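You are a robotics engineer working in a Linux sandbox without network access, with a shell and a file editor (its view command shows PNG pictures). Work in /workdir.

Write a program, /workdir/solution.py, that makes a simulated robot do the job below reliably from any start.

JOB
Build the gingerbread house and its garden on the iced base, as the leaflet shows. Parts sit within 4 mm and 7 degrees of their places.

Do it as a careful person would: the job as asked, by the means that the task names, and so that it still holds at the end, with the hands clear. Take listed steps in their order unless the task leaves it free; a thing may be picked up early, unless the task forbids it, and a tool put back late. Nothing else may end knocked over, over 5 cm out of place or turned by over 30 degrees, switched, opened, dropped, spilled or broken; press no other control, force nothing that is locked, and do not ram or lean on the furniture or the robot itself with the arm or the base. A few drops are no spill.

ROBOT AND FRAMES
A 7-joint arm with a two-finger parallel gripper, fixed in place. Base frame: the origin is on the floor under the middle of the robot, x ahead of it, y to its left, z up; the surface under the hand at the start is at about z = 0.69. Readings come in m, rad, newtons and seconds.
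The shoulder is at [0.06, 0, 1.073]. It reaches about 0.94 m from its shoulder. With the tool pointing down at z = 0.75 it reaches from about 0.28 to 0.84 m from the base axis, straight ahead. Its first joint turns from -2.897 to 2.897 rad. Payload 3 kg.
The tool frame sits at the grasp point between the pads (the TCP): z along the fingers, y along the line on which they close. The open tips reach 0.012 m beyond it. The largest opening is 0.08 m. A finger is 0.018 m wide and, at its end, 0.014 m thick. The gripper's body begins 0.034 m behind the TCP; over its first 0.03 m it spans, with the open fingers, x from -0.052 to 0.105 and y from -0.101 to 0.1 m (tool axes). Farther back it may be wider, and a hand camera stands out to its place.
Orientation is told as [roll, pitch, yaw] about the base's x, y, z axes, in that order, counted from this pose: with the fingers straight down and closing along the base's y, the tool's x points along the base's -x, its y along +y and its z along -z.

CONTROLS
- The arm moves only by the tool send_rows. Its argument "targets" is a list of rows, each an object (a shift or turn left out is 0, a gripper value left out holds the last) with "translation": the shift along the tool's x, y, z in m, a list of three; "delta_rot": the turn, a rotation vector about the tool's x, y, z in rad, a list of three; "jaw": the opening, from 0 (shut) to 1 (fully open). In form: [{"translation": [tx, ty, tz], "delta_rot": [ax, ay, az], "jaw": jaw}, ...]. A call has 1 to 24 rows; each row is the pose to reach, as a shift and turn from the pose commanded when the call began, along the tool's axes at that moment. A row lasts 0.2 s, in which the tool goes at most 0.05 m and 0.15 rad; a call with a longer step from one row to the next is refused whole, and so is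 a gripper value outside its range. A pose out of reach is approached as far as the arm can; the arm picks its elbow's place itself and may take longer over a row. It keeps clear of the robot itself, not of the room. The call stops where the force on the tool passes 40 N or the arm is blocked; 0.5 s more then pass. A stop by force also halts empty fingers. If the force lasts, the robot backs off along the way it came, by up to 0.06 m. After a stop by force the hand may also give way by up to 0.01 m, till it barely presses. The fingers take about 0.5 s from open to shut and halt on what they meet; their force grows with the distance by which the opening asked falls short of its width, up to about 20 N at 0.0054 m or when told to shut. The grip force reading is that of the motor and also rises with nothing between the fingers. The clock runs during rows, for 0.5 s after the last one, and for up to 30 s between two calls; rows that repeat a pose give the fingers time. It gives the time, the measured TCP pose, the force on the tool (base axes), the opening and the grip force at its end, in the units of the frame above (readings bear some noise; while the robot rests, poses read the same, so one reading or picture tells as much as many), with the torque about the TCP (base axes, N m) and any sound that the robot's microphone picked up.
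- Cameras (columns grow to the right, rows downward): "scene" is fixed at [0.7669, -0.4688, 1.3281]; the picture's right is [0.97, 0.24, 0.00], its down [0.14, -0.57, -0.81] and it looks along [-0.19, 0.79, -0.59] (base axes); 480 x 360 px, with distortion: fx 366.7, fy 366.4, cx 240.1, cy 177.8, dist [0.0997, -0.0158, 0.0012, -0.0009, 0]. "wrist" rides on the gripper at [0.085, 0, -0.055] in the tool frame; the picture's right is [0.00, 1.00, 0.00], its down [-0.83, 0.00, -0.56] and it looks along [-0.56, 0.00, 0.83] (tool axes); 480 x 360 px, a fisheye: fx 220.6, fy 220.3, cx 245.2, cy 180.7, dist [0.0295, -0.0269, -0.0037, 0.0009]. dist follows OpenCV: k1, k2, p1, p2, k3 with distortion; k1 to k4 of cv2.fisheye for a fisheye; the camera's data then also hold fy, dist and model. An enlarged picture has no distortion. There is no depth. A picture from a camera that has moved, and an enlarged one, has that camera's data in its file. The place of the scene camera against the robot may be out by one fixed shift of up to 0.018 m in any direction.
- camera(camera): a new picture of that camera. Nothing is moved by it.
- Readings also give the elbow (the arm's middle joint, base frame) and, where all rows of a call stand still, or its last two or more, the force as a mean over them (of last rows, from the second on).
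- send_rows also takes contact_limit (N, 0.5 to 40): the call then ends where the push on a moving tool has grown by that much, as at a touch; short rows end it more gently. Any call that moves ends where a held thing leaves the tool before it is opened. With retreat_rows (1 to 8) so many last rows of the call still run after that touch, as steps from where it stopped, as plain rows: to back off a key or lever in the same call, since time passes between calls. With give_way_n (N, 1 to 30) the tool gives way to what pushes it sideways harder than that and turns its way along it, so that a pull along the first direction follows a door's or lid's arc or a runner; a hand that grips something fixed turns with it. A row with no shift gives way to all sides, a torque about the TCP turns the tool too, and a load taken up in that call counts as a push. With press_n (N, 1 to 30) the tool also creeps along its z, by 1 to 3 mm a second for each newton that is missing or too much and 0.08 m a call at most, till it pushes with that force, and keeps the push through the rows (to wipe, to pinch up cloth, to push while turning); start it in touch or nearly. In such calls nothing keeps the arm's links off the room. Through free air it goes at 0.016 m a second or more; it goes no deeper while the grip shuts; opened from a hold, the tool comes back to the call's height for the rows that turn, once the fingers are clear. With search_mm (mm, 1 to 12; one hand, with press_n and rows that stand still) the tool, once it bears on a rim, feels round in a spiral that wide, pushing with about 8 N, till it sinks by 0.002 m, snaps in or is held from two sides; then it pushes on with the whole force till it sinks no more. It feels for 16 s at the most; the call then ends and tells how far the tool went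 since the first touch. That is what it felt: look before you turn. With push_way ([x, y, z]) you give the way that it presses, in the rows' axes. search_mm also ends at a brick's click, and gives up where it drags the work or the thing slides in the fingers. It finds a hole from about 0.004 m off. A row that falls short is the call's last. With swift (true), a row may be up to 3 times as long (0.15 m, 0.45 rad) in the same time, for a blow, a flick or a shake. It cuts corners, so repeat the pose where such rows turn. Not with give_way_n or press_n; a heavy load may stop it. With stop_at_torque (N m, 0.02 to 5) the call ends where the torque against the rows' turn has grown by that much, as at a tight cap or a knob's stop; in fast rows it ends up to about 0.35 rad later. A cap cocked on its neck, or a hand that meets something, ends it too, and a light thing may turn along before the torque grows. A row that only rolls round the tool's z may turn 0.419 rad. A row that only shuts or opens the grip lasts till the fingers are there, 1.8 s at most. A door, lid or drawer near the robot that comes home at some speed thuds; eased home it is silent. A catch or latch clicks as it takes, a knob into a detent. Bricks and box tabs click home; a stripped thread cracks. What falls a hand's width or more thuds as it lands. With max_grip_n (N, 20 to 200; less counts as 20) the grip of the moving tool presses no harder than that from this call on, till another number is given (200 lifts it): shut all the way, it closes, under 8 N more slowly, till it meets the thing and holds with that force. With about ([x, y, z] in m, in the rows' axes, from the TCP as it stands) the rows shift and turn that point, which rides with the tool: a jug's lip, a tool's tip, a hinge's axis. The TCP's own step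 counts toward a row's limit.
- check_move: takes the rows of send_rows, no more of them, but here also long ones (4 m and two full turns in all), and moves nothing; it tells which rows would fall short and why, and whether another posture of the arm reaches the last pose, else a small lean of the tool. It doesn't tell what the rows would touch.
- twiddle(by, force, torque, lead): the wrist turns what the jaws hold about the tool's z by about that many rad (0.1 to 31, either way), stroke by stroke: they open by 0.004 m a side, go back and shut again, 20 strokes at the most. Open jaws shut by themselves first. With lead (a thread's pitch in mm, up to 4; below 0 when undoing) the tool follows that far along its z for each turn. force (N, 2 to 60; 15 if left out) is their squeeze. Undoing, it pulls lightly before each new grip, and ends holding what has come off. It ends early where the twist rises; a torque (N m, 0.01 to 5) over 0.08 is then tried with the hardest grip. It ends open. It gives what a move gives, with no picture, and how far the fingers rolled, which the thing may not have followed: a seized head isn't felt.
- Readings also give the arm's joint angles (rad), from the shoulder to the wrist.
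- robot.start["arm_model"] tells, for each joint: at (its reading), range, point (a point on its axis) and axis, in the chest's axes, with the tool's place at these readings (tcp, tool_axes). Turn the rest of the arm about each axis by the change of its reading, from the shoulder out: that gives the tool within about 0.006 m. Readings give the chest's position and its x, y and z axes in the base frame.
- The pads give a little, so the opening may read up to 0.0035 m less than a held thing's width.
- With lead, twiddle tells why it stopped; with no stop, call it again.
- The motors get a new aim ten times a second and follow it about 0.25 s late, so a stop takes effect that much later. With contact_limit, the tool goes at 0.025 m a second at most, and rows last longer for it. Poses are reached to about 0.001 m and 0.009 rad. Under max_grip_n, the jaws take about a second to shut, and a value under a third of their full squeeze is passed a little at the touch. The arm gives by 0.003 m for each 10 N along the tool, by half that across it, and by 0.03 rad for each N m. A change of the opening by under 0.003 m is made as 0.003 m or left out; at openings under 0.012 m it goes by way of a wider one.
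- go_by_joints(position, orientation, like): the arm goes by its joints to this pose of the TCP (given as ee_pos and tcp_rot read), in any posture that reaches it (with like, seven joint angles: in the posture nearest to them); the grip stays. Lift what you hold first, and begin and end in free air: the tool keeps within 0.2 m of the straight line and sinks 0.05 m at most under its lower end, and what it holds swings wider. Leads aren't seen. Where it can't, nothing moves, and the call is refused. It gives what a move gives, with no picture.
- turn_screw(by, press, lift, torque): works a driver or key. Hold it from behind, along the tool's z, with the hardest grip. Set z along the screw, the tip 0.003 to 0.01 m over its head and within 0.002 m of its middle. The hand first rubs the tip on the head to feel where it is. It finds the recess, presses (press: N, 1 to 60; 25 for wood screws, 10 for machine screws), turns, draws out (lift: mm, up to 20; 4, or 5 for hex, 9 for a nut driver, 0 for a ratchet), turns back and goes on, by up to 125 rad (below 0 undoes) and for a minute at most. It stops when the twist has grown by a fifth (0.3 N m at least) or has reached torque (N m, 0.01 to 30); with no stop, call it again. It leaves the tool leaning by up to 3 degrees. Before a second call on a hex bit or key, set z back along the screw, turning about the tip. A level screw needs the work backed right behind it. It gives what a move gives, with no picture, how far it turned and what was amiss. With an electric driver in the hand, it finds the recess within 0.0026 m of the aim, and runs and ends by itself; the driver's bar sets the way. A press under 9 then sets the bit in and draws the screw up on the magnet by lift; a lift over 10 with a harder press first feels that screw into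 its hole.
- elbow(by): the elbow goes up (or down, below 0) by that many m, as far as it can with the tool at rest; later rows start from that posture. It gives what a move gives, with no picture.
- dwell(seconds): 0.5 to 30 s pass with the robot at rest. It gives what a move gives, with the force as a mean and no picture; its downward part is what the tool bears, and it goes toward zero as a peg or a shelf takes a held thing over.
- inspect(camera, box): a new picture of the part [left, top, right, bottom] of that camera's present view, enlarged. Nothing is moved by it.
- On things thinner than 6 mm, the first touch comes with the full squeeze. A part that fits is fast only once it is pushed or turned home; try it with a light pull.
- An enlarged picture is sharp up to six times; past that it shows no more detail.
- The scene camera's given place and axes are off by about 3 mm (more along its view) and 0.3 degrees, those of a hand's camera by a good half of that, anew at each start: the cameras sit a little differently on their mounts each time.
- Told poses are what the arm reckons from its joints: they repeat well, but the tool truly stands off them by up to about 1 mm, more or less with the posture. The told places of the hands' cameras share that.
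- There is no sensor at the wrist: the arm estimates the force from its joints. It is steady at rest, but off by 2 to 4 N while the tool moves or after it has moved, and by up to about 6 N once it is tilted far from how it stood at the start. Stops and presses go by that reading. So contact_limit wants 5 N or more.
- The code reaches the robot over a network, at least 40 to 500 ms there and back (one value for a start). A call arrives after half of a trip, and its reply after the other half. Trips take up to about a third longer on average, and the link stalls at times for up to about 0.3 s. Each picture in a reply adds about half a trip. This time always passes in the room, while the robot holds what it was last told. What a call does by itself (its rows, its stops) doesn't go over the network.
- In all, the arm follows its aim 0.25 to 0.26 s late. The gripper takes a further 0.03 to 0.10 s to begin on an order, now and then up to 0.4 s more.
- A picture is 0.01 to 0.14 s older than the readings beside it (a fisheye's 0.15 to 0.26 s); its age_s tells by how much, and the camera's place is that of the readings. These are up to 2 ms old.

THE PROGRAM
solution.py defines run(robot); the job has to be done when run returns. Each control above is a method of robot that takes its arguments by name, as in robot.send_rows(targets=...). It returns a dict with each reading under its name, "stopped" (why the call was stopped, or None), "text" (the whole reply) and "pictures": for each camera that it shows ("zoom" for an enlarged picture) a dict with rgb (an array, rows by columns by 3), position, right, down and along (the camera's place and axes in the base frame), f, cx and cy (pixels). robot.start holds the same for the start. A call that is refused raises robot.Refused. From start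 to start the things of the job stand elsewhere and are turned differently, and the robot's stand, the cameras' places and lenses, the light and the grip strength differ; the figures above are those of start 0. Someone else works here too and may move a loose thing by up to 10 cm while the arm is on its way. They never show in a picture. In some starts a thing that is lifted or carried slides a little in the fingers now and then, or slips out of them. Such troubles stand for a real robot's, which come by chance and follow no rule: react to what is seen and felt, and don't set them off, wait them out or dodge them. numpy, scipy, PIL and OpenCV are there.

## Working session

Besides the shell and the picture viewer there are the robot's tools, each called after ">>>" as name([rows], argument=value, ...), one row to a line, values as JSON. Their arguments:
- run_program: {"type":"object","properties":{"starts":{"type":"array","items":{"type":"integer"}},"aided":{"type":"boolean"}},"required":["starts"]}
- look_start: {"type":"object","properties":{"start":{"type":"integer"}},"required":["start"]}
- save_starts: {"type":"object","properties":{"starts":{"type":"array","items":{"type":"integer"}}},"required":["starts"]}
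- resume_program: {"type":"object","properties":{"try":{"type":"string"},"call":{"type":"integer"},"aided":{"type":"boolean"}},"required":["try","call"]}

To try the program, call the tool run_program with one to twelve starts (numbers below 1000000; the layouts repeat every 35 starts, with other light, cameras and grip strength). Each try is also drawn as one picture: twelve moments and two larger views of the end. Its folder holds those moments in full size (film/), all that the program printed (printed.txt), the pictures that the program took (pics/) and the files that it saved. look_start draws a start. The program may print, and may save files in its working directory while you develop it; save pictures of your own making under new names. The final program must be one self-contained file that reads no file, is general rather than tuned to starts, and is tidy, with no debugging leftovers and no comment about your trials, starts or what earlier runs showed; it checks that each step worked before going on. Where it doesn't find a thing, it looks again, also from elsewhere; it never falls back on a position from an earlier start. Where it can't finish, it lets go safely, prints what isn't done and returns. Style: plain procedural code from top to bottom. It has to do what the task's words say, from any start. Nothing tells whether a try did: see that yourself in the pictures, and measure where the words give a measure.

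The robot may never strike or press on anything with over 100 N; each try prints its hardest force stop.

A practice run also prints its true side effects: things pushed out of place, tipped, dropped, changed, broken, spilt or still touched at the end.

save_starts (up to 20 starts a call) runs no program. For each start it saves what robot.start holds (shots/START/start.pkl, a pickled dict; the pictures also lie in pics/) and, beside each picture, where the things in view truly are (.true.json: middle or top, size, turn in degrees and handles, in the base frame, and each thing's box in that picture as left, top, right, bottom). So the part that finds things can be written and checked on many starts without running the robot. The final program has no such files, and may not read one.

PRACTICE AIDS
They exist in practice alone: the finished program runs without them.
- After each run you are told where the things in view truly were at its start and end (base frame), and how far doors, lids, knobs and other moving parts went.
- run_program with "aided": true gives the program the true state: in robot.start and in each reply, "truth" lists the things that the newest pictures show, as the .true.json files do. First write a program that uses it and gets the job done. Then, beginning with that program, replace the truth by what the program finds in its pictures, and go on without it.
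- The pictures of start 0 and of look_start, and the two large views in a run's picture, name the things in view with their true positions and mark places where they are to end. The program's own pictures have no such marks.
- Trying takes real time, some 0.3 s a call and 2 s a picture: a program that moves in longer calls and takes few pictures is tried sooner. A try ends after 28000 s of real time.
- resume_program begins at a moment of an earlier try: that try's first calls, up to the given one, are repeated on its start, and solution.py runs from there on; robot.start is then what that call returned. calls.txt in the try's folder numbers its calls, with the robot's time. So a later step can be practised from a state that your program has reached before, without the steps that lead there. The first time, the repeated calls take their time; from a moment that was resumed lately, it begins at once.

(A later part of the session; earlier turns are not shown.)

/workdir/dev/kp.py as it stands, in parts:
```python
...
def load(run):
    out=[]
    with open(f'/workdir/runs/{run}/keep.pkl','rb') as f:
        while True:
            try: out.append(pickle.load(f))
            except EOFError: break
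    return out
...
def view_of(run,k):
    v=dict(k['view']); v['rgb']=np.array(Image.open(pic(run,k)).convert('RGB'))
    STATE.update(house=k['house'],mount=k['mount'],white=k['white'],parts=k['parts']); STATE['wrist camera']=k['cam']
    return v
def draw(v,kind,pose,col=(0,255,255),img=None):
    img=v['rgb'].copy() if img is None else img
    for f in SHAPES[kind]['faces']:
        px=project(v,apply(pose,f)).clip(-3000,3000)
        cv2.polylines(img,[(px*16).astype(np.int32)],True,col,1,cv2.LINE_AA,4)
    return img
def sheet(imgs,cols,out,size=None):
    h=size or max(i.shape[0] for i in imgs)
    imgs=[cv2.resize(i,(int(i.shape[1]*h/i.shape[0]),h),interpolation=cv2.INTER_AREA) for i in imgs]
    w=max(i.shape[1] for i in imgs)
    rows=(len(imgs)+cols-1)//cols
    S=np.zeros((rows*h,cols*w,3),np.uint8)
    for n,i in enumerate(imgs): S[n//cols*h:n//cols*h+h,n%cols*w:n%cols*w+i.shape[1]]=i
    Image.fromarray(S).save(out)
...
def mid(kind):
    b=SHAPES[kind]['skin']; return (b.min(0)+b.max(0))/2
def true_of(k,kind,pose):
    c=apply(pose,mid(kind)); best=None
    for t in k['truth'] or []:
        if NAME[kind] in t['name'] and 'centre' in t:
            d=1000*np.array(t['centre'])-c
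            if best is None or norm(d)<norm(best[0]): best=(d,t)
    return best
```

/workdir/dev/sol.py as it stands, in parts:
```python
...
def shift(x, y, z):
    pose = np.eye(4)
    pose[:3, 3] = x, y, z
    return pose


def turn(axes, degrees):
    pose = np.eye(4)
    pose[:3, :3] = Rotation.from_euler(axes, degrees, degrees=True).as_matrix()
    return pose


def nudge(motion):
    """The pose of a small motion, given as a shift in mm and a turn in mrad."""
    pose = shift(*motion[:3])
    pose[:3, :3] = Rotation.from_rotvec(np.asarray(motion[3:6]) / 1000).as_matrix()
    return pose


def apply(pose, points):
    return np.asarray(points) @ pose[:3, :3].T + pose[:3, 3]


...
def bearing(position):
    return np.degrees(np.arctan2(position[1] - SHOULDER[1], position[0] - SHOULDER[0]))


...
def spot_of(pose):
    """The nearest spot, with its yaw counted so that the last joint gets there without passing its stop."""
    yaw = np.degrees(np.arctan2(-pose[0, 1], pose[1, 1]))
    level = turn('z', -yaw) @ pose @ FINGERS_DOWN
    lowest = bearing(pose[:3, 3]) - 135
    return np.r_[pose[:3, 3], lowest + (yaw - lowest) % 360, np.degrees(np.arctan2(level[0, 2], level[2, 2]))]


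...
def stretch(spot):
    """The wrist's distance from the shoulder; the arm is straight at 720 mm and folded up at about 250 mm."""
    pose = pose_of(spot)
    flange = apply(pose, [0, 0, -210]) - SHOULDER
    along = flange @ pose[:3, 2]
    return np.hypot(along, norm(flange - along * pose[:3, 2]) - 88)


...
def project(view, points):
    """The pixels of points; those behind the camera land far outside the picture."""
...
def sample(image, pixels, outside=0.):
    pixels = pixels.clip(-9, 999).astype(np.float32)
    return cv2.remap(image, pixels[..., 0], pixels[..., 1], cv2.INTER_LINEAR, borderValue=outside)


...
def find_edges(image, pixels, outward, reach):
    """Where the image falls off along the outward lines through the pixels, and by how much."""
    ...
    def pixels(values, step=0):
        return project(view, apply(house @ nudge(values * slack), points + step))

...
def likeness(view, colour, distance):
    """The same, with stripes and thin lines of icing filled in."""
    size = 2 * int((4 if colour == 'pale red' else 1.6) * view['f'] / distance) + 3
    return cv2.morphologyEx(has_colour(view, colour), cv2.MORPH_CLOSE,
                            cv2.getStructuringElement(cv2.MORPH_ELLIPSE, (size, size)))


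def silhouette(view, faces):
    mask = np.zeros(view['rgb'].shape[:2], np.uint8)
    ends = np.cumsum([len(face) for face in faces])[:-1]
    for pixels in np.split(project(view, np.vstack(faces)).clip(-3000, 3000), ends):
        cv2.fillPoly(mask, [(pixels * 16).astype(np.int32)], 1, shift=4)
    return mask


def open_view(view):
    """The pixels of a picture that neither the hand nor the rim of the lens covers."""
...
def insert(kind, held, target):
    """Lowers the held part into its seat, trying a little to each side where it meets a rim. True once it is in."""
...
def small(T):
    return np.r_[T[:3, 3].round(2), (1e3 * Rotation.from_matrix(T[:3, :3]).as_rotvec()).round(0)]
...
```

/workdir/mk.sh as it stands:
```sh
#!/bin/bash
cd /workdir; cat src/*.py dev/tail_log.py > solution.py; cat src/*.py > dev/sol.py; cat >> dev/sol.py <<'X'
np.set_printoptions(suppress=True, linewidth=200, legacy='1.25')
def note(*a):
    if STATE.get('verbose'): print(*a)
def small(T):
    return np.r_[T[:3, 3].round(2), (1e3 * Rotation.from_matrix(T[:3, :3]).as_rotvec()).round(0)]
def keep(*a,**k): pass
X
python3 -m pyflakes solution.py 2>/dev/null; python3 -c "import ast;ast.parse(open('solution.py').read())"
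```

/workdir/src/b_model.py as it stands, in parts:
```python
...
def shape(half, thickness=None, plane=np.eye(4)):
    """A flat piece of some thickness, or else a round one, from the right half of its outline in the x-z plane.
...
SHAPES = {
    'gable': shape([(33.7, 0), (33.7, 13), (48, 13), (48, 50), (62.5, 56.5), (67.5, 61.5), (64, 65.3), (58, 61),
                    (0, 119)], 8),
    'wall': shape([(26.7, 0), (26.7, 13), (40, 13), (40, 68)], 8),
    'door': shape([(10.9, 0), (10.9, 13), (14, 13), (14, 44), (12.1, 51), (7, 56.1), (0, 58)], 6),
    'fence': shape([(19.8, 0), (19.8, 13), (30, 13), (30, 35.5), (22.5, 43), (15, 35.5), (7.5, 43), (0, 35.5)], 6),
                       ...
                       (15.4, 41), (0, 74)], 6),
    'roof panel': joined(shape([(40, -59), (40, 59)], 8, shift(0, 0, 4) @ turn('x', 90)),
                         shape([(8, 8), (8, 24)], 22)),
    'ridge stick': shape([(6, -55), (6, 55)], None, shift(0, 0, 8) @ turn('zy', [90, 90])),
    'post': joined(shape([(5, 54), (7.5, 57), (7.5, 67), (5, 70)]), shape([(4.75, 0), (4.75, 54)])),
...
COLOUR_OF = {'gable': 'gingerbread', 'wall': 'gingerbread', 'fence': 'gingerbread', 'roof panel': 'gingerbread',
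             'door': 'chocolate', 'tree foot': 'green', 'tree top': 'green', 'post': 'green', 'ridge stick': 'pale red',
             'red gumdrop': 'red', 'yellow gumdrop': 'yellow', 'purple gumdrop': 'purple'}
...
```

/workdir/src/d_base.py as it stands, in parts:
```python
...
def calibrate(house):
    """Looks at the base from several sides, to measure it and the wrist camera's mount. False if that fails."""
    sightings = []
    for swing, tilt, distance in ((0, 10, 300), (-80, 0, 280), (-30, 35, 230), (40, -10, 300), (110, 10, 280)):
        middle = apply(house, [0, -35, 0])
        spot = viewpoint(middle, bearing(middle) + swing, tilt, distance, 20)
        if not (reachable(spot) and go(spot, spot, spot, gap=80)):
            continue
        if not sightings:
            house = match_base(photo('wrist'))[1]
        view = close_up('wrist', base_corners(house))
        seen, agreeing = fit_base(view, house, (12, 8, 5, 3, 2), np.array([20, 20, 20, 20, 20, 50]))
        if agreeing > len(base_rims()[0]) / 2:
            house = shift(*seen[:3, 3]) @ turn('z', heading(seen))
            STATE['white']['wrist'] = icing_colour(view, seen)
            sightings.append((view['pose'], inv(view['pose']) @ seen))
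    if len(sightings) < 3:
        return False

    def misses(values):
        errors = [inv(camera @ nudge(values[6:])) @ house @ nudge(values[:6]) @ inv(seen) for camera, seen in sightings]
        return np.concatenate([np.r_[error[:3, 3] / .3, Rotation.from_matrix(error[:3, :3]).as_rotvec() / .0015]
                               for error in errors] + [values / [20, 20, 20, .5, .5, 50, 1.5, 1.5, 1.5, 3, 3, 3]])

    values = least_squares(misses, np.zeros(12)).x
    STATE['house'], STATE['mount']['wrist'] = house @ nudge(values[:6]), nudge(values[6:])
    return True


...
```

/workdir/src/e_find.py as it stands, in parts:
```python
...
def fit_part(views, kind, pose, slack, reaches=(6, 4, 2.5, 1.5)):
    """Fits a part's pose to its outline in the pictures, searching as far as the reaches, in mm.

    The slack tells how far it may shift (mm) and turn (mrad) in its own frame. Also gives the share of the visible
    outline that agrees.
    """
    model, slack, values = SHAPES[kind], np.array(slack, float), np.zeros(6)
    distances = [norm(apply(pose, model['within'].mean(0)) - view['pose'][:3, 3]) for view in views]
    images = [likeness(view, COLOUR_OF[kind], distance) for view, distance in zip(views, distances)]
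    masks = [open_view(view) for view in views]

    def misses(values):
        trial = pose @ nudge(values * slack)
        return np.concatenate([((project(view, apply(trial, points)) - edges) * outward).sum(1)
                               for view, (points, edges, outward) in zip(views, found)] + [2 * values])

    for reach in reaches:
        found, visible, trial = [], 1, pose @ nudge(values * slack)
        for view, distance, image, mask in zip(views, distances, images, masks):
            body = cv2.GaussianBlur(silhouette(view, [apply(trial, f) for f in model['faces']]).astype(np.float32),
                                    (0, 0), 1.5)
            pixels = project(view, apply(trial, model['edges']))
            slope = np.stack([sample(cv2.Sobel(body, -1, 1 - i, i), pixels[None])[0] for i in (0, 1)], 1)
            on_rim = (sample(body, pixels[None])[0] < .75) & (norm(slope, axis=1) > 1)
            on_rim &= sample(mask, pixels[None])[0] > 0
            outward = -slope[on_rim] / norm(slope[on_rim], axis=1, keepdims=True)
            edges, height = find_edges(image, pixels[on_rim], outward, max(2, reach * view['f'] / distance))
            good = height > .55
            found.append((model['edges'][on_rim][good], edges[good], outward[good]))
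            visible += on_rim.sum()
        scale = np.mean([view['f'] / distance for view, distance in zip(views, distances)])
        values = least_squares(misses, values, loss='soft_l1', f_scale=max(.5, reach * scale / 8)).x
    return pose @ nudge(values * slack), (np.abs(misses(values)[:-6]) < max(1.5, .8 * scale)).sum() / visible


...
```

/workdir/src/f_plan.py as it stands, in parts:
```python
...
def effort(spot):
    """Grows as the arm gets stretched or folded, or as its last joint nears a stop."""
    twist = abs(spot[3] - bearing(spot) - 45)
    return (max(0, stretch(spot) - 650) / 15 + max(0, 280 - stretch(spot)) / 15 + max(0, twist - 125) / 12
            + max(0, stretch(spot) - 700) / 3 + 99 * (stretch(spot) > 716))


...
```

View /tmp/012_start1.png

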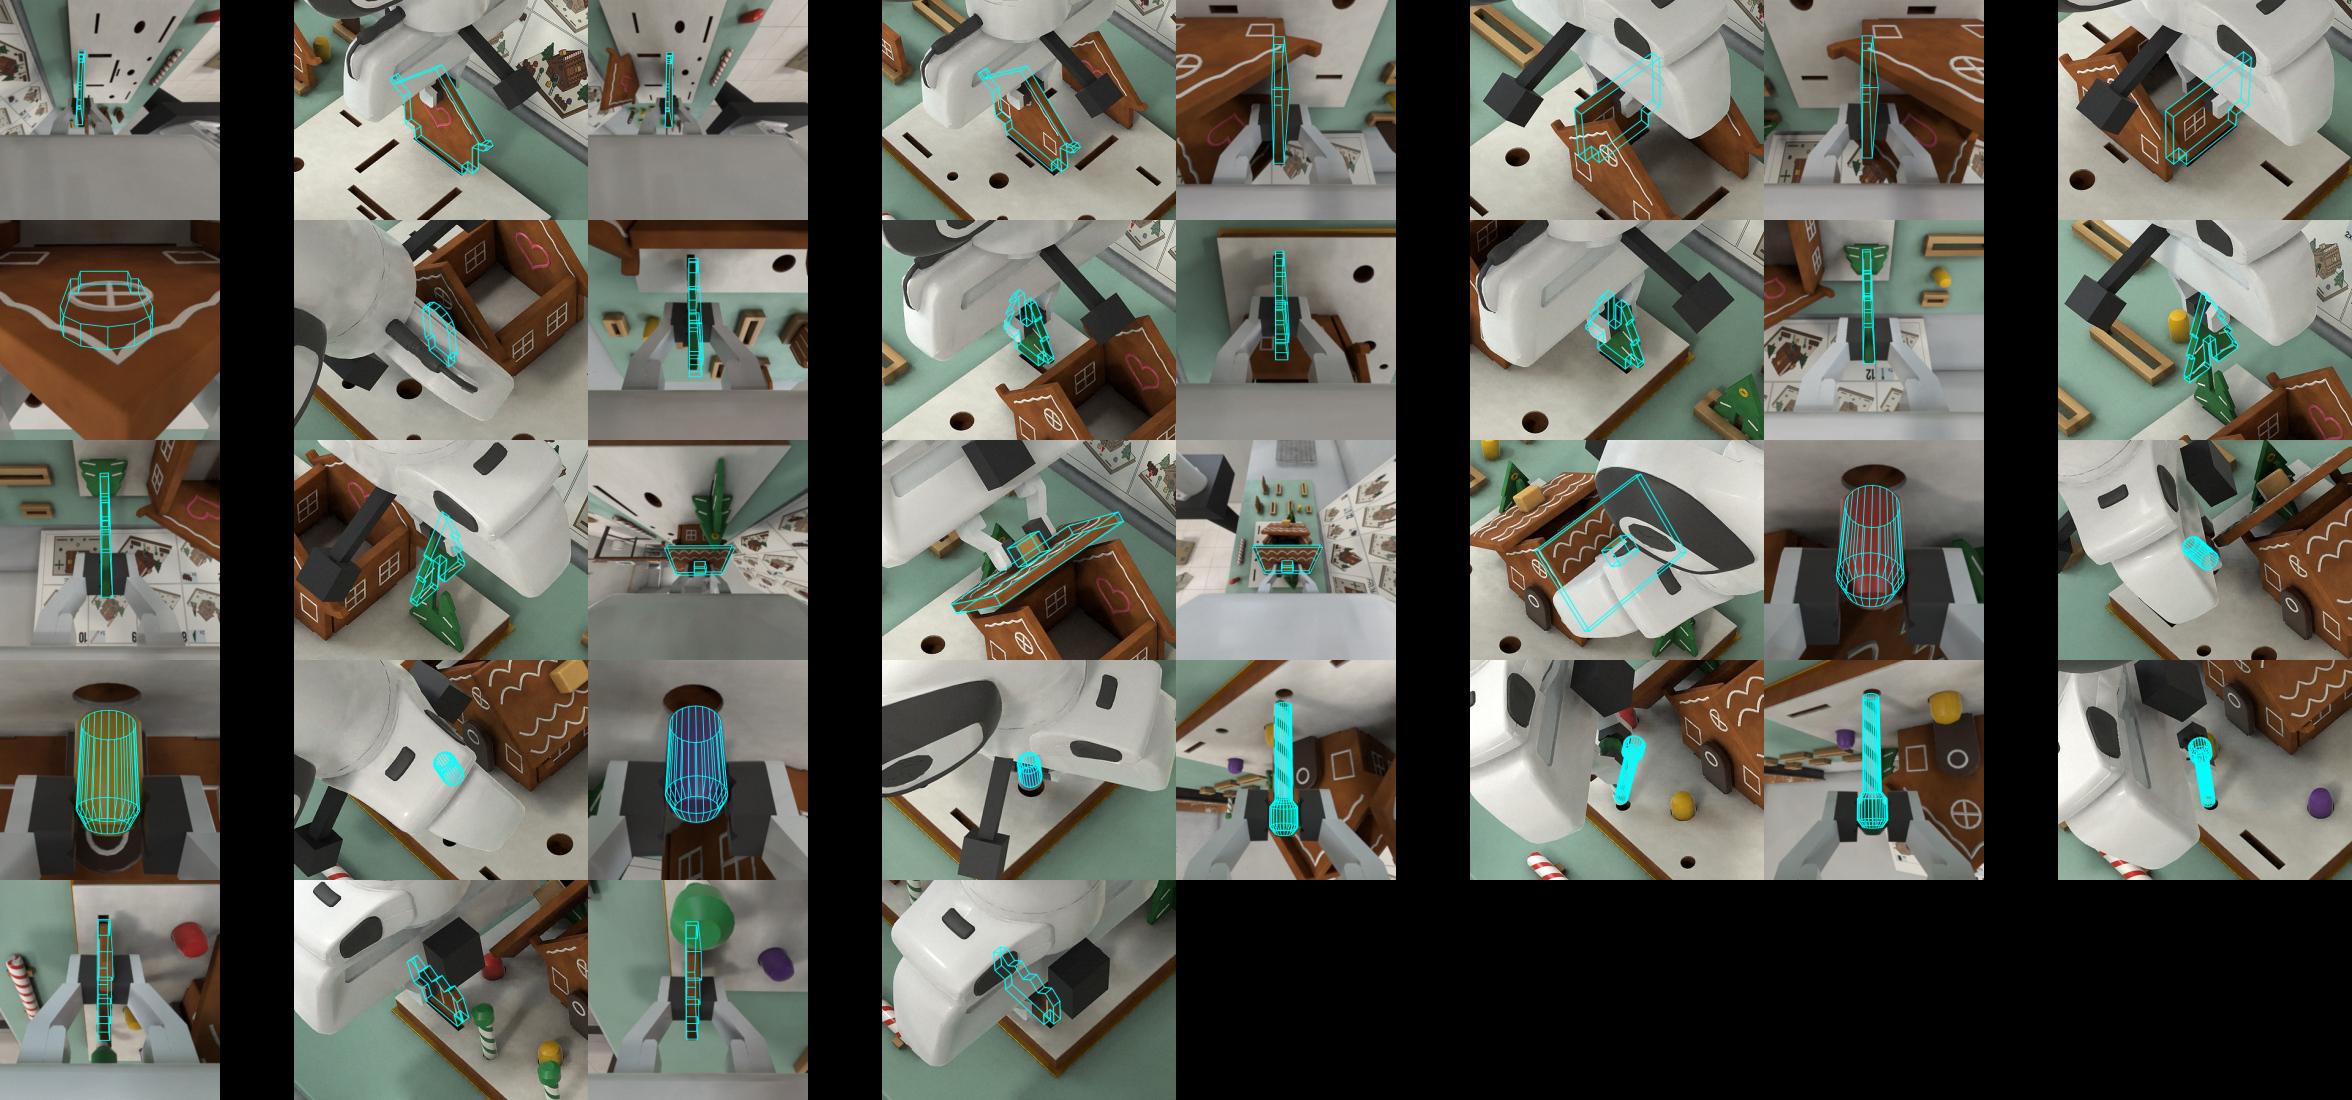

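```bash
cd /workdir && python3 - <<'E'
import sys; sys.path.insert(0,'dev')
from kp import *
run='012_start0'
K=load(run)
ims=[]
for k in K:
    if k['label']=='look' and k['kind'] in('gable','wall'):
        v=view_of(run,k)
        r=true_of(k,k['kind'],k['pose'])
        print(k['kind'],(k['pose'][:3,:3].T@r[0]).round(1),r[1], small(inv(k['pose'])@v['pose'])[:3])
        im=v['rgb'].copy()
        for p in project(v,apply(k['pose'],np.vstack(SHAPES[k['kind']]['faces'][:2]))): cv2.circle(im,(int(p[0]*16),int(p[1]*16)),14,(0,255,255),-1,cv2.LINE_AA,4)
        l=(likeness(v,'gingerbread',150)*255).astype(np.uint8)
        ims+=[im[:,140:340],np.dstack([l]*3)[:,140:340]]
sheet(ims,8,'/tmp/a.png',640)
E
```

```text
gable [ 0.9 -0.3  0.8] {'name': 'heart gable', 'centre': [0.402, 0.579, 0.762], 'size': [0.136, 0.008, 0.119], 'yaw': -45.0, 'tilt': 0, 'foot_top_z': [0.702, 0.821]} [  1.59   2.73 249.08]
gable [-0.5 -0.5  0.8] {'name': 'window gable', 'centre': [0.434, 0.441, 0.762], 'size': [0.136, 0.008, 0.119], 'yaw': -45.0, 'tilt': 0, 'foot_top_z': [0.702, 0.821]} [  2.02   0.72 248.76]
wall [ 1.7 -0.4  0.2] {'name': 'house wall', 'centre': [0.374, 0.381, 0.736], 'size': [0.08, 0.008, 0.068], 'yaw': -45.0, 'tilt': 0, 'foot_top_z': [0.702, 0.77]} [  2.2    0.3  197.44]
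wall [1.3 0.5 0.2] {'name': 'house wall', 'centre': [0.307, 0.484, 0.736], 'size': [0.08, 0.008, 0.068], 'yaw': -45.0, 'tilt': 0, 'foot_top_z': [0.702, 0.77]} [  1.44   0.49 198.55]
```

View /tmp/a.png

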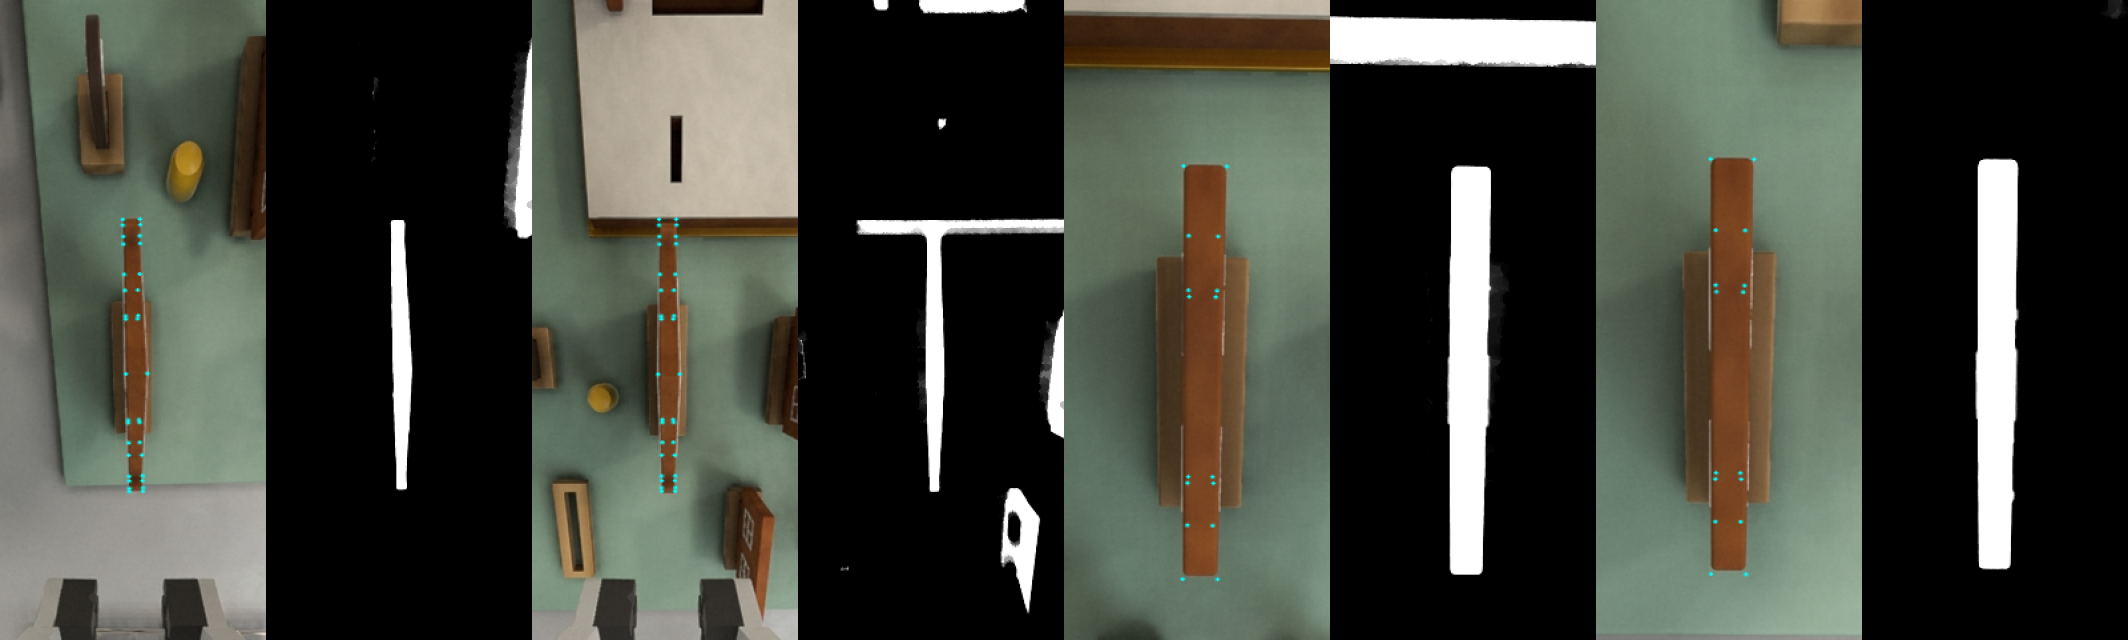

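```bash
cd /workdir && python3 - <<'E'
import re
s=open('src/e_find.py').read()
s=s.replace("""    model, slack, values = SHAPES[kind], np.array(slack, float), np.zeros(6)
""","""    model, slack, values = SHAPES[kind], np.array(slack, float), np.zeros(7)
""")
s=s.replace("""        trial = pose @ nudge(values * slack)
        return np.concatenate([((project(view, apply(trial, points)) - edges) * outward).sum(1)
""","""        trial, bloat = pose @ nudge(values[:6] * slack), values[6] / 2
        return np.concatenate([((project(view, apply(trial, points)) - edges) * outward).sum(1) + bloat
""")
s=s.replace("found, visible, trial = [], 1, pose @ nudge(values * slack)","found, visible, trial = [], 1, pose @ nudge(values[:6] * slack)")
s=s.replace("""        values = least_squares(misses, values, loss='soft_l1', f_scale=max(.5, reach * scale / 8)).x
    return pose @ nudge(values * slack), (np.abs(misses(values)[:-6]) < max(1.5, .8 * scale)).sum() / visible""",
"""        values = least_squares(misses, values, loss='soft_l1', f_scale=max(.7, .5 * scale)).x
    return pose @ nudge(values[:6] * slack), (np.abs(misses(values)[:-7]) < max(1.5, .8 * scale)).sum() / visible""")
open('src/e_find.py','w').write(s)
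E
./mk.sh; cat > dev/t10.py <<'E'
import sys; sys.path.insert(0,'/workdir/dev')
from kp import *
for run in sys.argv[1:]:
    K=load(run); print(run)
    for i,k in enumerate(K):
        if k['label']=='look' and K[i+1]['label']=='pregrasp':
            kind=k['kind']; v=view_of(run,k); w=view_of(run,K[i+1]); T=w['tool']
            R=(turn('z',spot_of(T)[3]))[:3,:3]
            r=true_of(k,kind,k['pose'])
            if not r or norm(r[0])>20: continue
            c=1000*np.array(r[1]['centre'])
            line='%-14s old %-17s'%(kind,(R.T@r[0]).round(1))
            for vs,sl in (([v],(5,5,0,0,0,200)),([w],(5,5,1,0,0,200)),([v,w],(5,5,1,0,0,200))):
                p,share=fit_part(vs,kind,k['before'] if len(vs)==1 and vs[0] is v else k['pose'],sl,(6,4,2.5,1.5,1))
                line+=' | %-17s s%.2f'%((R.T@(c-apply(p,mid(kind)))).round(1),share)
            print(line)
E
python3 dev/t10.py 012_start0 012_start1 012_start8
```

```text
012_start0
gable          old [-0.9  0.3  0.8]  | [-0.6  0.5  0.8]  s1.00 | [-1.2  0.2  1. ]  s0.99 | [-0.9  0.4  1. ]  s1.00
gable          old [0.5 0.5 0.8]     | [0.8 0.5 0.8]     s0.93 | [-1.   0.5  1.4]  s0.99 | [0.  0.5 0.4]     s0.96
wall           old [-1.7  0.4  0.2]  | [-1.4  0.5  0.2]  s0.99 | [-2.1  0.1  1.1]  s1.00 | [-1.5  0.2  0.8]  s1.00
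wall           old [-1.3 -0.5  0.2]  | [-1.  -0.5  0.2]  s0.99 | [-2.1 -0.7  0.9]  s1.00 | [-1.2 -0.6  0.3]  s0.97
door           old [0.  0.4 0.3]     | [-0.2  0.8  0.3]  s0.70 | [-1.6  0.6  5.1]  s0.66 | [-0.4  0.5 -2.1]  s0.63
tree foot      old [-1.   0.1  0.8]  | [-1.   0.2  0.8]  s1.00 | [-1.6  0.   1.1]  s0.99 | [-1.   0.1  0.6]  s1.00
tree foot      old [-0.6  1.2  0.8]  | [-0.6  1.2  0.8]  s1.00 | [-0.6  0.9  0.8]  s0.99 | [-0.6  1.1  1.2]  s1.00
roof panel     old [-1.1  0.9  0.2]  | [-0.9  0.9  0.2]  s1.00 | [-1.1  0.6  0.1]  s1.00 | [-0.9  0.8 -0.2]  s1.00
roof panel     old [-0.5  1.1  0.2]  | [-0.4  1.1  0.2]  s1.00 | [-0.2  0.7  0. ]  s1.00 | [-0.4  0.9  0.2]  s1.00
red gumdrop    old [ 0.9 -0.7 -0.3]  | [ 0.9 -0.7 -0.3]  s0.98 | [-5.6 -0.7  3.7]  s0.74 | [ 0.9 -0.7 -1.5]  s0.80
post           old [ 0.2 -1.2  0.3]  | [ 0.4 -1.1  0.3]  s0.99 | [-6.1 -1.1  2.3]  s0.92 | [-0.3 -1.3  1.2]  s0.86
post           old [ 0.1 -1.1  0.3]  | [-0.  -1.1  0.3]  s0.98 | [-6.1 -1.   1.8]  s0.92 | [-0.7 -1.   0.7]  s0.89
fence          old [-0.9  0.4  0.7]  | [-0.9  0.4  0.7]  s0.98 | [-2.3  0.3  1.9]  s0.99 | [-1.   0.3  0.9]  s0.97
012_start1
gable          old [ 0.2 -0.2  0.6]  | [0.8 0.2 0.6]     s1.00 | [0.1 0.2 1.3]     s0.99 | [0.5 0.2 0.7]     s1.00
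gable          old [ 2.1 -0.2  0.6]  | [2.5 0.3 0.6]     s0.95 | [ 0.1 -0.1  1. ]  s0.99 | [2.1 0.2 0.1]     s0.94
wall           old [-0.1 -0.5  0. ]  | [ 0.1 -0.4  0. ]  s0.95 | [-0.8  0.1  1.5]  s1.00 | [ 0.2 -0.1  0.6]  s0.98
wall           old [ 0.1 -0.1  0.1]  | [ 0.3 -0.   0.1]  s0.91 | [-0.7  0.   1.1]  s0.99 | [0.3 0.1 0.5]     s1.00
door           old [ 0.1 -2.6  0.1]  | [-0.1 -2.   0.1]  s0.63 | [-0.5 -1.3  1.8]  s0.56 | [-0.2 -1.4 -0.6]  s0.57
tree foot      old [ 0.7 -0.7  0.4]  | [ 0.8 -0.6  0.4]  s1.00 | [ 0.1 -1.   1.5]  s1.00 | [ 0.7 -0.8  0.9]  s0.96
tree foot      old [ 0.9 -0.4  0.4]  | [ 0.8 -0.4  0.4]  s1.00 | [ 0.  -0.7  0.5]  s0.99 | [ 0.6 -0.5 -0.3]  s0.99
tree top       old [ 1.3 -0.3 -0.1]  | [ 1.  -0.3 -0.1]  s0.99 | [-6.2 -0.6  6.1]  s0.99 | [ 0.9 -0.3 -0.3]  s0.93
tree top       old [-1.  -0.3 -0.1]  | [-1.4 -0.2 -0.1]  s0.81 | [-10.4  -0.5   4.6] s0.96 | [-1.  -0.1 -1. ]  s0.79
roof panel     old [-1.3 -0.2 -0.1]  | [-1.  -0.2 -0.1]  s1.00 | [-1.6 -0.  -0.3]  s0.96 | [-1.1 -0.1 -1. ]  s0.99
roof panel     old [-1.5  0.2 -0.2]  | [-1.1  0.2 -0.2]  s1.00 | [-1.8  0.  -0.6]  s1.00 | [-0.5  0.2 -2.1]  s0.99
red gumdrop    old [-0.3  0.8 -0.6]  | [-0.3  0.8 -0.6]  s0.98 | [-9.   0.3  3.8]  s0.73 | [-0.3  0.7 -1.9]  s0.73
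post           old [-0.8  0.7 -0.2]  | [-1.   0.7 -0.2]  s0.99 | [-7.8  0.4  1.7]  s0.95 | [-1.5  0.6  0.2]  s0.87
post           old [-1.   0.4 -0.1]  | [-1.1  0.3 -0.1]  s0.99 | [-13.1   0.3   0.8] s0.99 | [-0.9  0.6 -0.5]  s0.90
fence          old [-0.6 -0.3  0.5]  | [-0.6 -0.2  0.5]  s0.97 | [-3.  -0.5  3.2]  s0.96 | [-0.7 -0.4  1.3]  s0.88
fence          old [-1.2 -0.8  0.6]  | [-1.1 -0.8  0.6]  s0.99 | [-2.6 -0.8  2.4]  s1.00 | [-1.4 -0.8  1.2]  s0.99
012_start8
gable          old [-1.  -0.2  0.9]  | [-0.6 -0.2  0.9]  s1.00 | [-1.1 -0.2  2. ]  s0.99 | [-0.7 -0.2  1.4]  s1.00
gable          old [1.4 0.5 0.8]     | [1.6 0.6 0.8]     s0.95 | [-0.6  0.3  1.5]  s0.99 | [1.  0.5 0.2]     s0.94
wall           old [-0.6  0.3  0.3]  | [-0.4  0.4  0.3]  s0.98 | [-1.6  0.4  1.3]  s0.99 | [-0.5  0.4  0.6]  s0.98
wall           old [-0.9 -0.6  0.4]  | [-0.6 -0.5  0.4]  s0.99 | [-1.2 -0.1  1.1]  s0.99 | [-0.7 -0.3  0.8]  s1.00
door           old [-0.1 -1.7  0.4]  | [-0.1 -0.8  0.4]  s0.49 | [-0.5 -0.1  2.2]  s0.60 | [-0.2 -0.3  0.3]  s0.57
tree foot      old [-0.7  0.1  0.8]  | [-0.6  0.3  0.8]  s1.00 | [-1.1 -0.2  1.8]  s0.99 | [-0.8  0.1  1.5]  s1.00
tree foot      old [-0.  -0.9  0.8]  | [ 0.1 -0.8  0.8]  s0.99 | [ 1.9 -0.6 -5. ]  s0.94 | [ 3.5 -0.7 -5.4]  s0.94
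tree top       old [0.4 0.2 0.3]     | [0.1 0.2 0.3]     s0.97 | [-7.6 -0.   7.2]  s0.99 | [-0.3  0.1  0.5]  s0.94
tree top       old [ 0.7 -0.4  0.3]  | [ 0.5 -0.4  0.3]  s0.90 | [-8.5 -0.5  1. ]  s0.94 | [ 0.2 -0.4  0.7]  s0.86
roof panel     old [-0.6  0.8  0.3]  | [-0.3  0.8  0.3]  s1.00 | [-0.7  0.6 -0.2]  s0.99 | [-0.3  0.7 -0.6]  s0.99
roof panel     old [-0.7 -0.2  0.3]  | [-0.6 -0.2  0.3]  s1.00 | [-0.6 -0.2  0.1]  s1.00 | [-0.6 -0.2  0. ]  s1.00
red gumdrop    old [-0.  -0.4 -0.2]  | [-0.  -0.4 -0.2]  s0.98 | [-5.9 -0.6  3.8]  s0.83 | [-0.1 -0.6 -0.8]  s0.82
post           old [ 0.2 -0.9  0.3]  | [ 0.1 -0.8  0.3]  s0.98 | [-7.8 -0.8  2.9]  s0.94 | [-1.2 -0.7  1.4]  s0.88
post           old [ 0.  -0.7  0.3]  | [-0.  -0.8  0.3]  s0.99 | [-12.   -0.4   0.2] s0.99 | [ 0.  -0.7 -0.1]  s0.99
fence          old [-0.4 -0.7  0.8]  | [-0.4 -0.8  0.8]  s0.98 | [ 0.2 -0.8 -1.5]  s0.86 | [-0.6 -0.7 -0.2]  s0.91
fence          old [-0.2  0.3  0.9]  | [-0.2  0.3  0.9]  s0.98 | [-2.1 -0.1  2. ]  s0.99 | [-0.4  0.1  0.6]  s0.92
```

```bash
cd /workdir && cat > dev/t11.py <<'E'
import sys; sys.path.insert(0,'/workdir/dev')
from kp import *
import collections
def resid(view,kind,pose):
    model=SHAPES[kind]; distance=norm(apply(pose, model['within'].mean(0)) - view['pose'][:3, 3])
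    image=likeness(view,COLOUR_OF[kind],distance)
    body = cv2.GaussianBlur(silhouette(view, [apply(pose, f) for f in model['faces']]).astype(np.float32),(0, 0), 1.5)
    P=apply(pose, model['edges']); pixels = project(view,P)
    slope = np.stack([sample(cv2.Sobel(body, -1, 1 - i, i), pixels[None])[0] for i in (0, 1)], 1)
    on = (sample(body, pixels[None])[0] < .75) & (norm(slope, axis=1) > 1) & (sample(open_view(view), pixels[None])[0] > 0)
    out = -slope[on] / norm(slope[on], axis=1, keepdims=True)
    e,h=find_edges(image,pixels[on],out,max(2,2.5*view['f']/distance))
    d=apply(inv(view['pose']),P[on])[:,2]
    r=((e-pixels[on])*out).sum(1)*d/view['f']; g=h>.55
    return r[g],out[g],model['edges'][on][g]
if __name__=='__main__':
  R=collections.defaultdict(list)
  for run in sys.argv[2:]:
    K=load(run)
    for i,k in enumerate(K):
        if k['label']==sys.argv[1]:
            kind=k['kind']; v=view_of(run,k)
            r,o,P=resid(v,kind,k['pose'])
            m=lambda s:np.median(r[s]) if s.sum()>1 else np.nan
            R[kind].append([m(o[:,1]<-.95),m(o[:,1]>.95),m(o[:,0]<-.95)+m(o[:,0]>.95)])
  for kind,x in R.items():
    x=np.array(x); print('%-14s ends'%kind,(x[:,0]+x[:,1]).round(1),'sides',x[:,2].round(1))
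E
python3 dev/t11.py look 012_start0 012_start1 012_start8; python3 - <<'E'
import sys; sys.path.insert(0,'/workdir/dev')
from kp import *
run='012_start8'
K=load(run); ims=[]
for k in K:
    if k['label']=='look' and k['kind'] in('door','tree top','post','fence','ridge stick'):
        v=view_of(run,k)
        l=(likeness(v,COLOUR_OF[k['kind']],150)*255).astype(np.uint8)
        ims+=[v['rgb'][:,120:360],draw(v,k['kind'],k['pose'],img=np.dstack([l]*3).copy(),col=(255,0,0))[:,120:360]]
sheet(ims,8,'/tmp/a.png',420)
E
```

```text
gable          ends [-1.4 -0.  -1.5 -0.4 -1.5 -0.4] sides [-1.1 -1.3 -1.7 -1.4 -1.4 -1.4]
wall           ends [-1.1 -1.2 -1.3 -1.3 -1.3 -1.2] sides [-0.4 -0.5 -0.2 -0.2 -0.5 -0.5]
door           ends [-0.5 -0.5 -0.3] sides [-1. nan nan]
tree foot      ends [-0.2 -0.1  0.2 -0.2 -0.1 -0.5] sides [-0.5 -0.3 -0.5 -0.5 -0.4 -0.3]
roof panel     ends [-1.1 -1.1 -0.9 -1.5 -1.2 -1.3] sides [-1.2 -1.  -0.9  nan -1.3 -1.2]
red gumdrop    ends [ 0.2 -0.  -0.1] sides [-0.1  0.1  0.2]
yellow gumdrop ends [ 0.1 -2.3 -0. ] sides [ 0.2  0.2 -0.8]
purple gumdrop ends [0.3 0.5 0.1] sides [0.6 0.6 0.1]
post           ends [nan nan nan nan nan nan] sides [0.8 0.5 0.6 0.4 0.6 0.5]
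fence          ends [-0.3 -0.5 -0.4 -0.4 -0.4] sides [0.3 0.  0.2 0.  0.1]
tree top       ends [nan nan nan nan] sides [-0.5 -0.9 -0.5 -0.3]
ridge stick    ends [-2.2] sides [-0.6]
```

View /tmp/a.png

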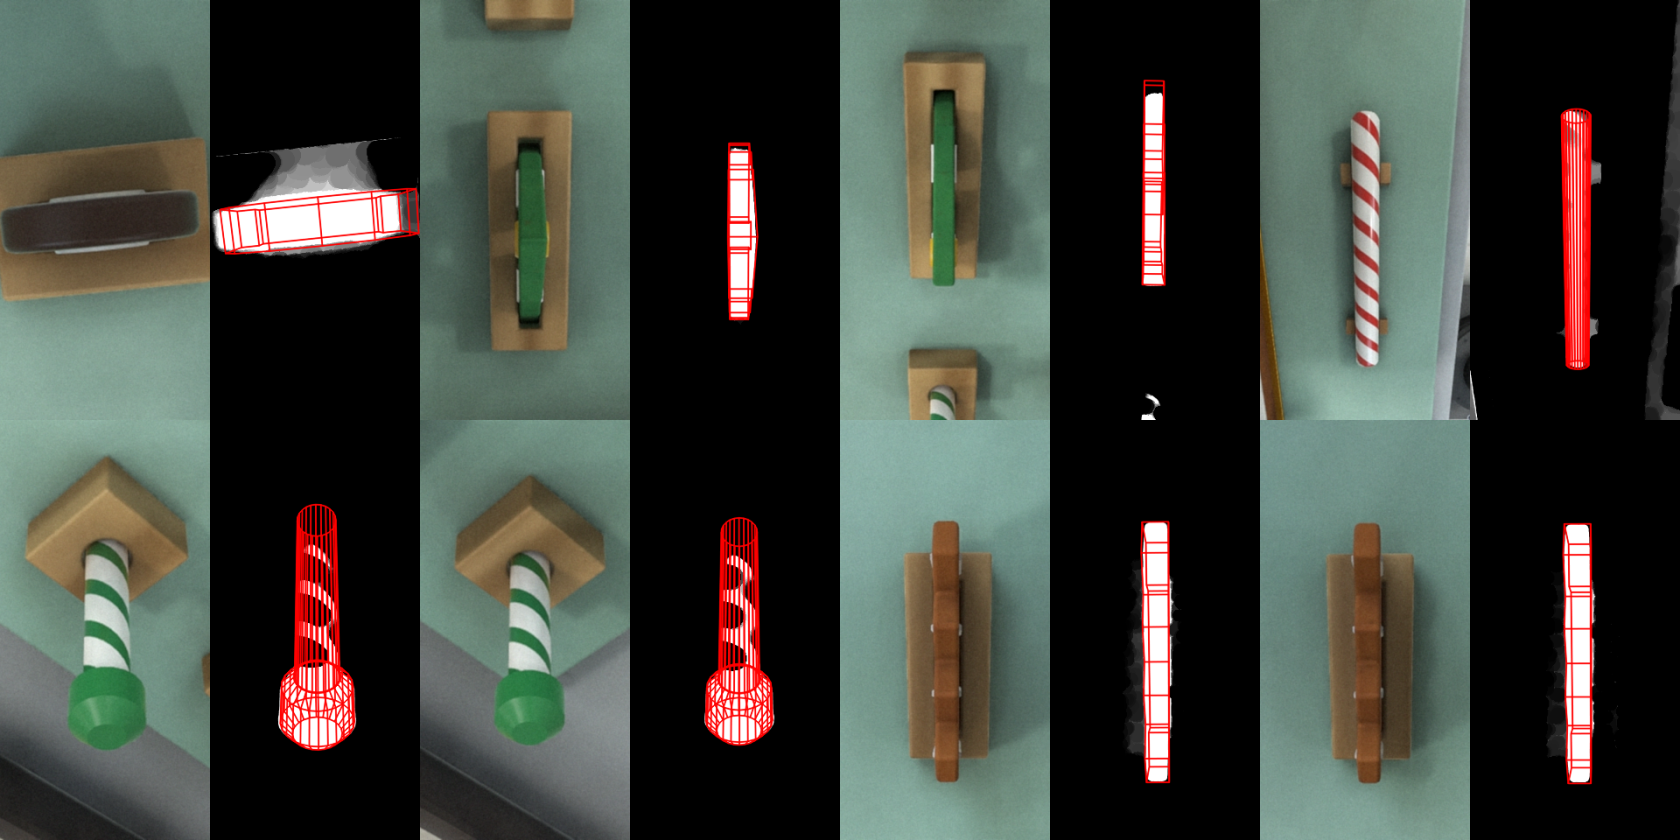

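```bash
cd /workdir && python3 - <<'E'
s=open('src/b_model.py').read()
s=s.replace("""    'gable': shape([(33.7, 0), (33.7, 13), (48, 13), (48, 50), (62.5, 56.5), (67.5, 61.5), (64, 65.3), (58, 61),
                    (0, 119)], 8),
    'wall': shape([(26.7, 0), (26.7, 13), (40, 13), (40, 68)], 8),""","""    'gable': shape([(33.5, 0), (33.5, 13), (47.5, 13), (47.5, 50), (62, 57), (66.7, 61.5), (63.7, 64.7), (58, 60.5),
                    (0, 118.5)], 7),
    'wall': shape([(26.5, 0), (26.5, 13), (39.4, 13), (39.4, 67.6)], 7.2),""")
s=s.replace("shape([(40, -59), (40, 59)], 8, shift(0, 0, 4)","shape([(39.5, -58.5), (39.5, 58.5)], 7.2, shift(0, 0, 4)")
s=s.replace("shape([(6, -55), (6, 55)], None","shape([(5.8, -54), (5.8, 54)], None")
open('src/b_model.py','w').write(s)

s=open('src/d_base.py').read()
s=s.replace("((0, 10, 300), (-80, 0, 280), (-30, 35, 230), (40, -10, 300), (110, 10, 280))","((0, 10, 300), (-80, 0, 280), (-80, 10, 160), (-30, 35, 230), (40, -10, 300),\n                                  (110, 10, 280), (100, 10, 160))")
open('src/d_base.py','w').write(s)

s=open('src/f_plan.py').read()
s=s.replace('''    twist = abs(spot[3] - bearing(spot) - 45)
    return (max(0, stretch(spot) - 650) / 15 + max(0, 280 - stretch(spot)) / 15 + max(0, twist - 125) / 12
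            + max(0, stretch(spot) - 700) / 3 + 99 * (stretch(spot) > 716))''','''    twist, (reach, bend) = abs(spot[3] - bearing(spot) - 45), posture(spot)
    return (max(0, reach - 650) / 15 + max(0, 280 - reach) / 15 + max(0, twist - 125) / 12 + max(0, -bend) / 12
            + max(0, reach - 700) / 3 + 99 * (reach > 716))''')
open('src/f_plan.py','w').write(s)
E
python3 - <<'E'
import pickle,numpy as np
s=pickle.load(open('/workdir/shots/0/start.pkl','rb'))
m=s['arm_model']
for k,v in m.items(): print(k,v)
E
```

```text
at [1.00479, -0.51452, 0.01292, 2.72533, 0.00559, 0.92939, 1.01124]
range [[-2.86234, 2.86234], [-1.72788, 1.72788], [-2.86234, 2.86234], [0.10472, 3.03687], [-2.86234, 2.86234], [-0.57596, 3.12414], [-3.64774, 2.07694]]
point [[0.06, 0.0, 0.0], [0.06, 0.0, 0.0], [-0.0234, -0.1312, 0.2751], [0.0142, -0.0701, 0.3157], [0.2033, 0.2331, 0.1525], [0.2033, 0.2331, 0.1525], [0.2502, 0.3077, 0.0456]]
axis [[0.0, 0.0, 1.0], [-0.8441, 0.5362, 0.0], [-0.2639, -0.4153, 0.8706], [-0.85, 0.5268, -0.0063], [0.4257, 0.6798, -0.5972], [-0.8483, 0.5296, -0.0019], [0.0023, 0.0002, -1.0]]
slides [False, False, False, False, False, False, False]
tcp [0.2504, 0.3078, -0.0544]
tool_axes [[-1.0, -0.0014, -0.0023], [-0.0014, 1.0, 0.0002], [0.0023, 0.0002, -1.0]]
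```

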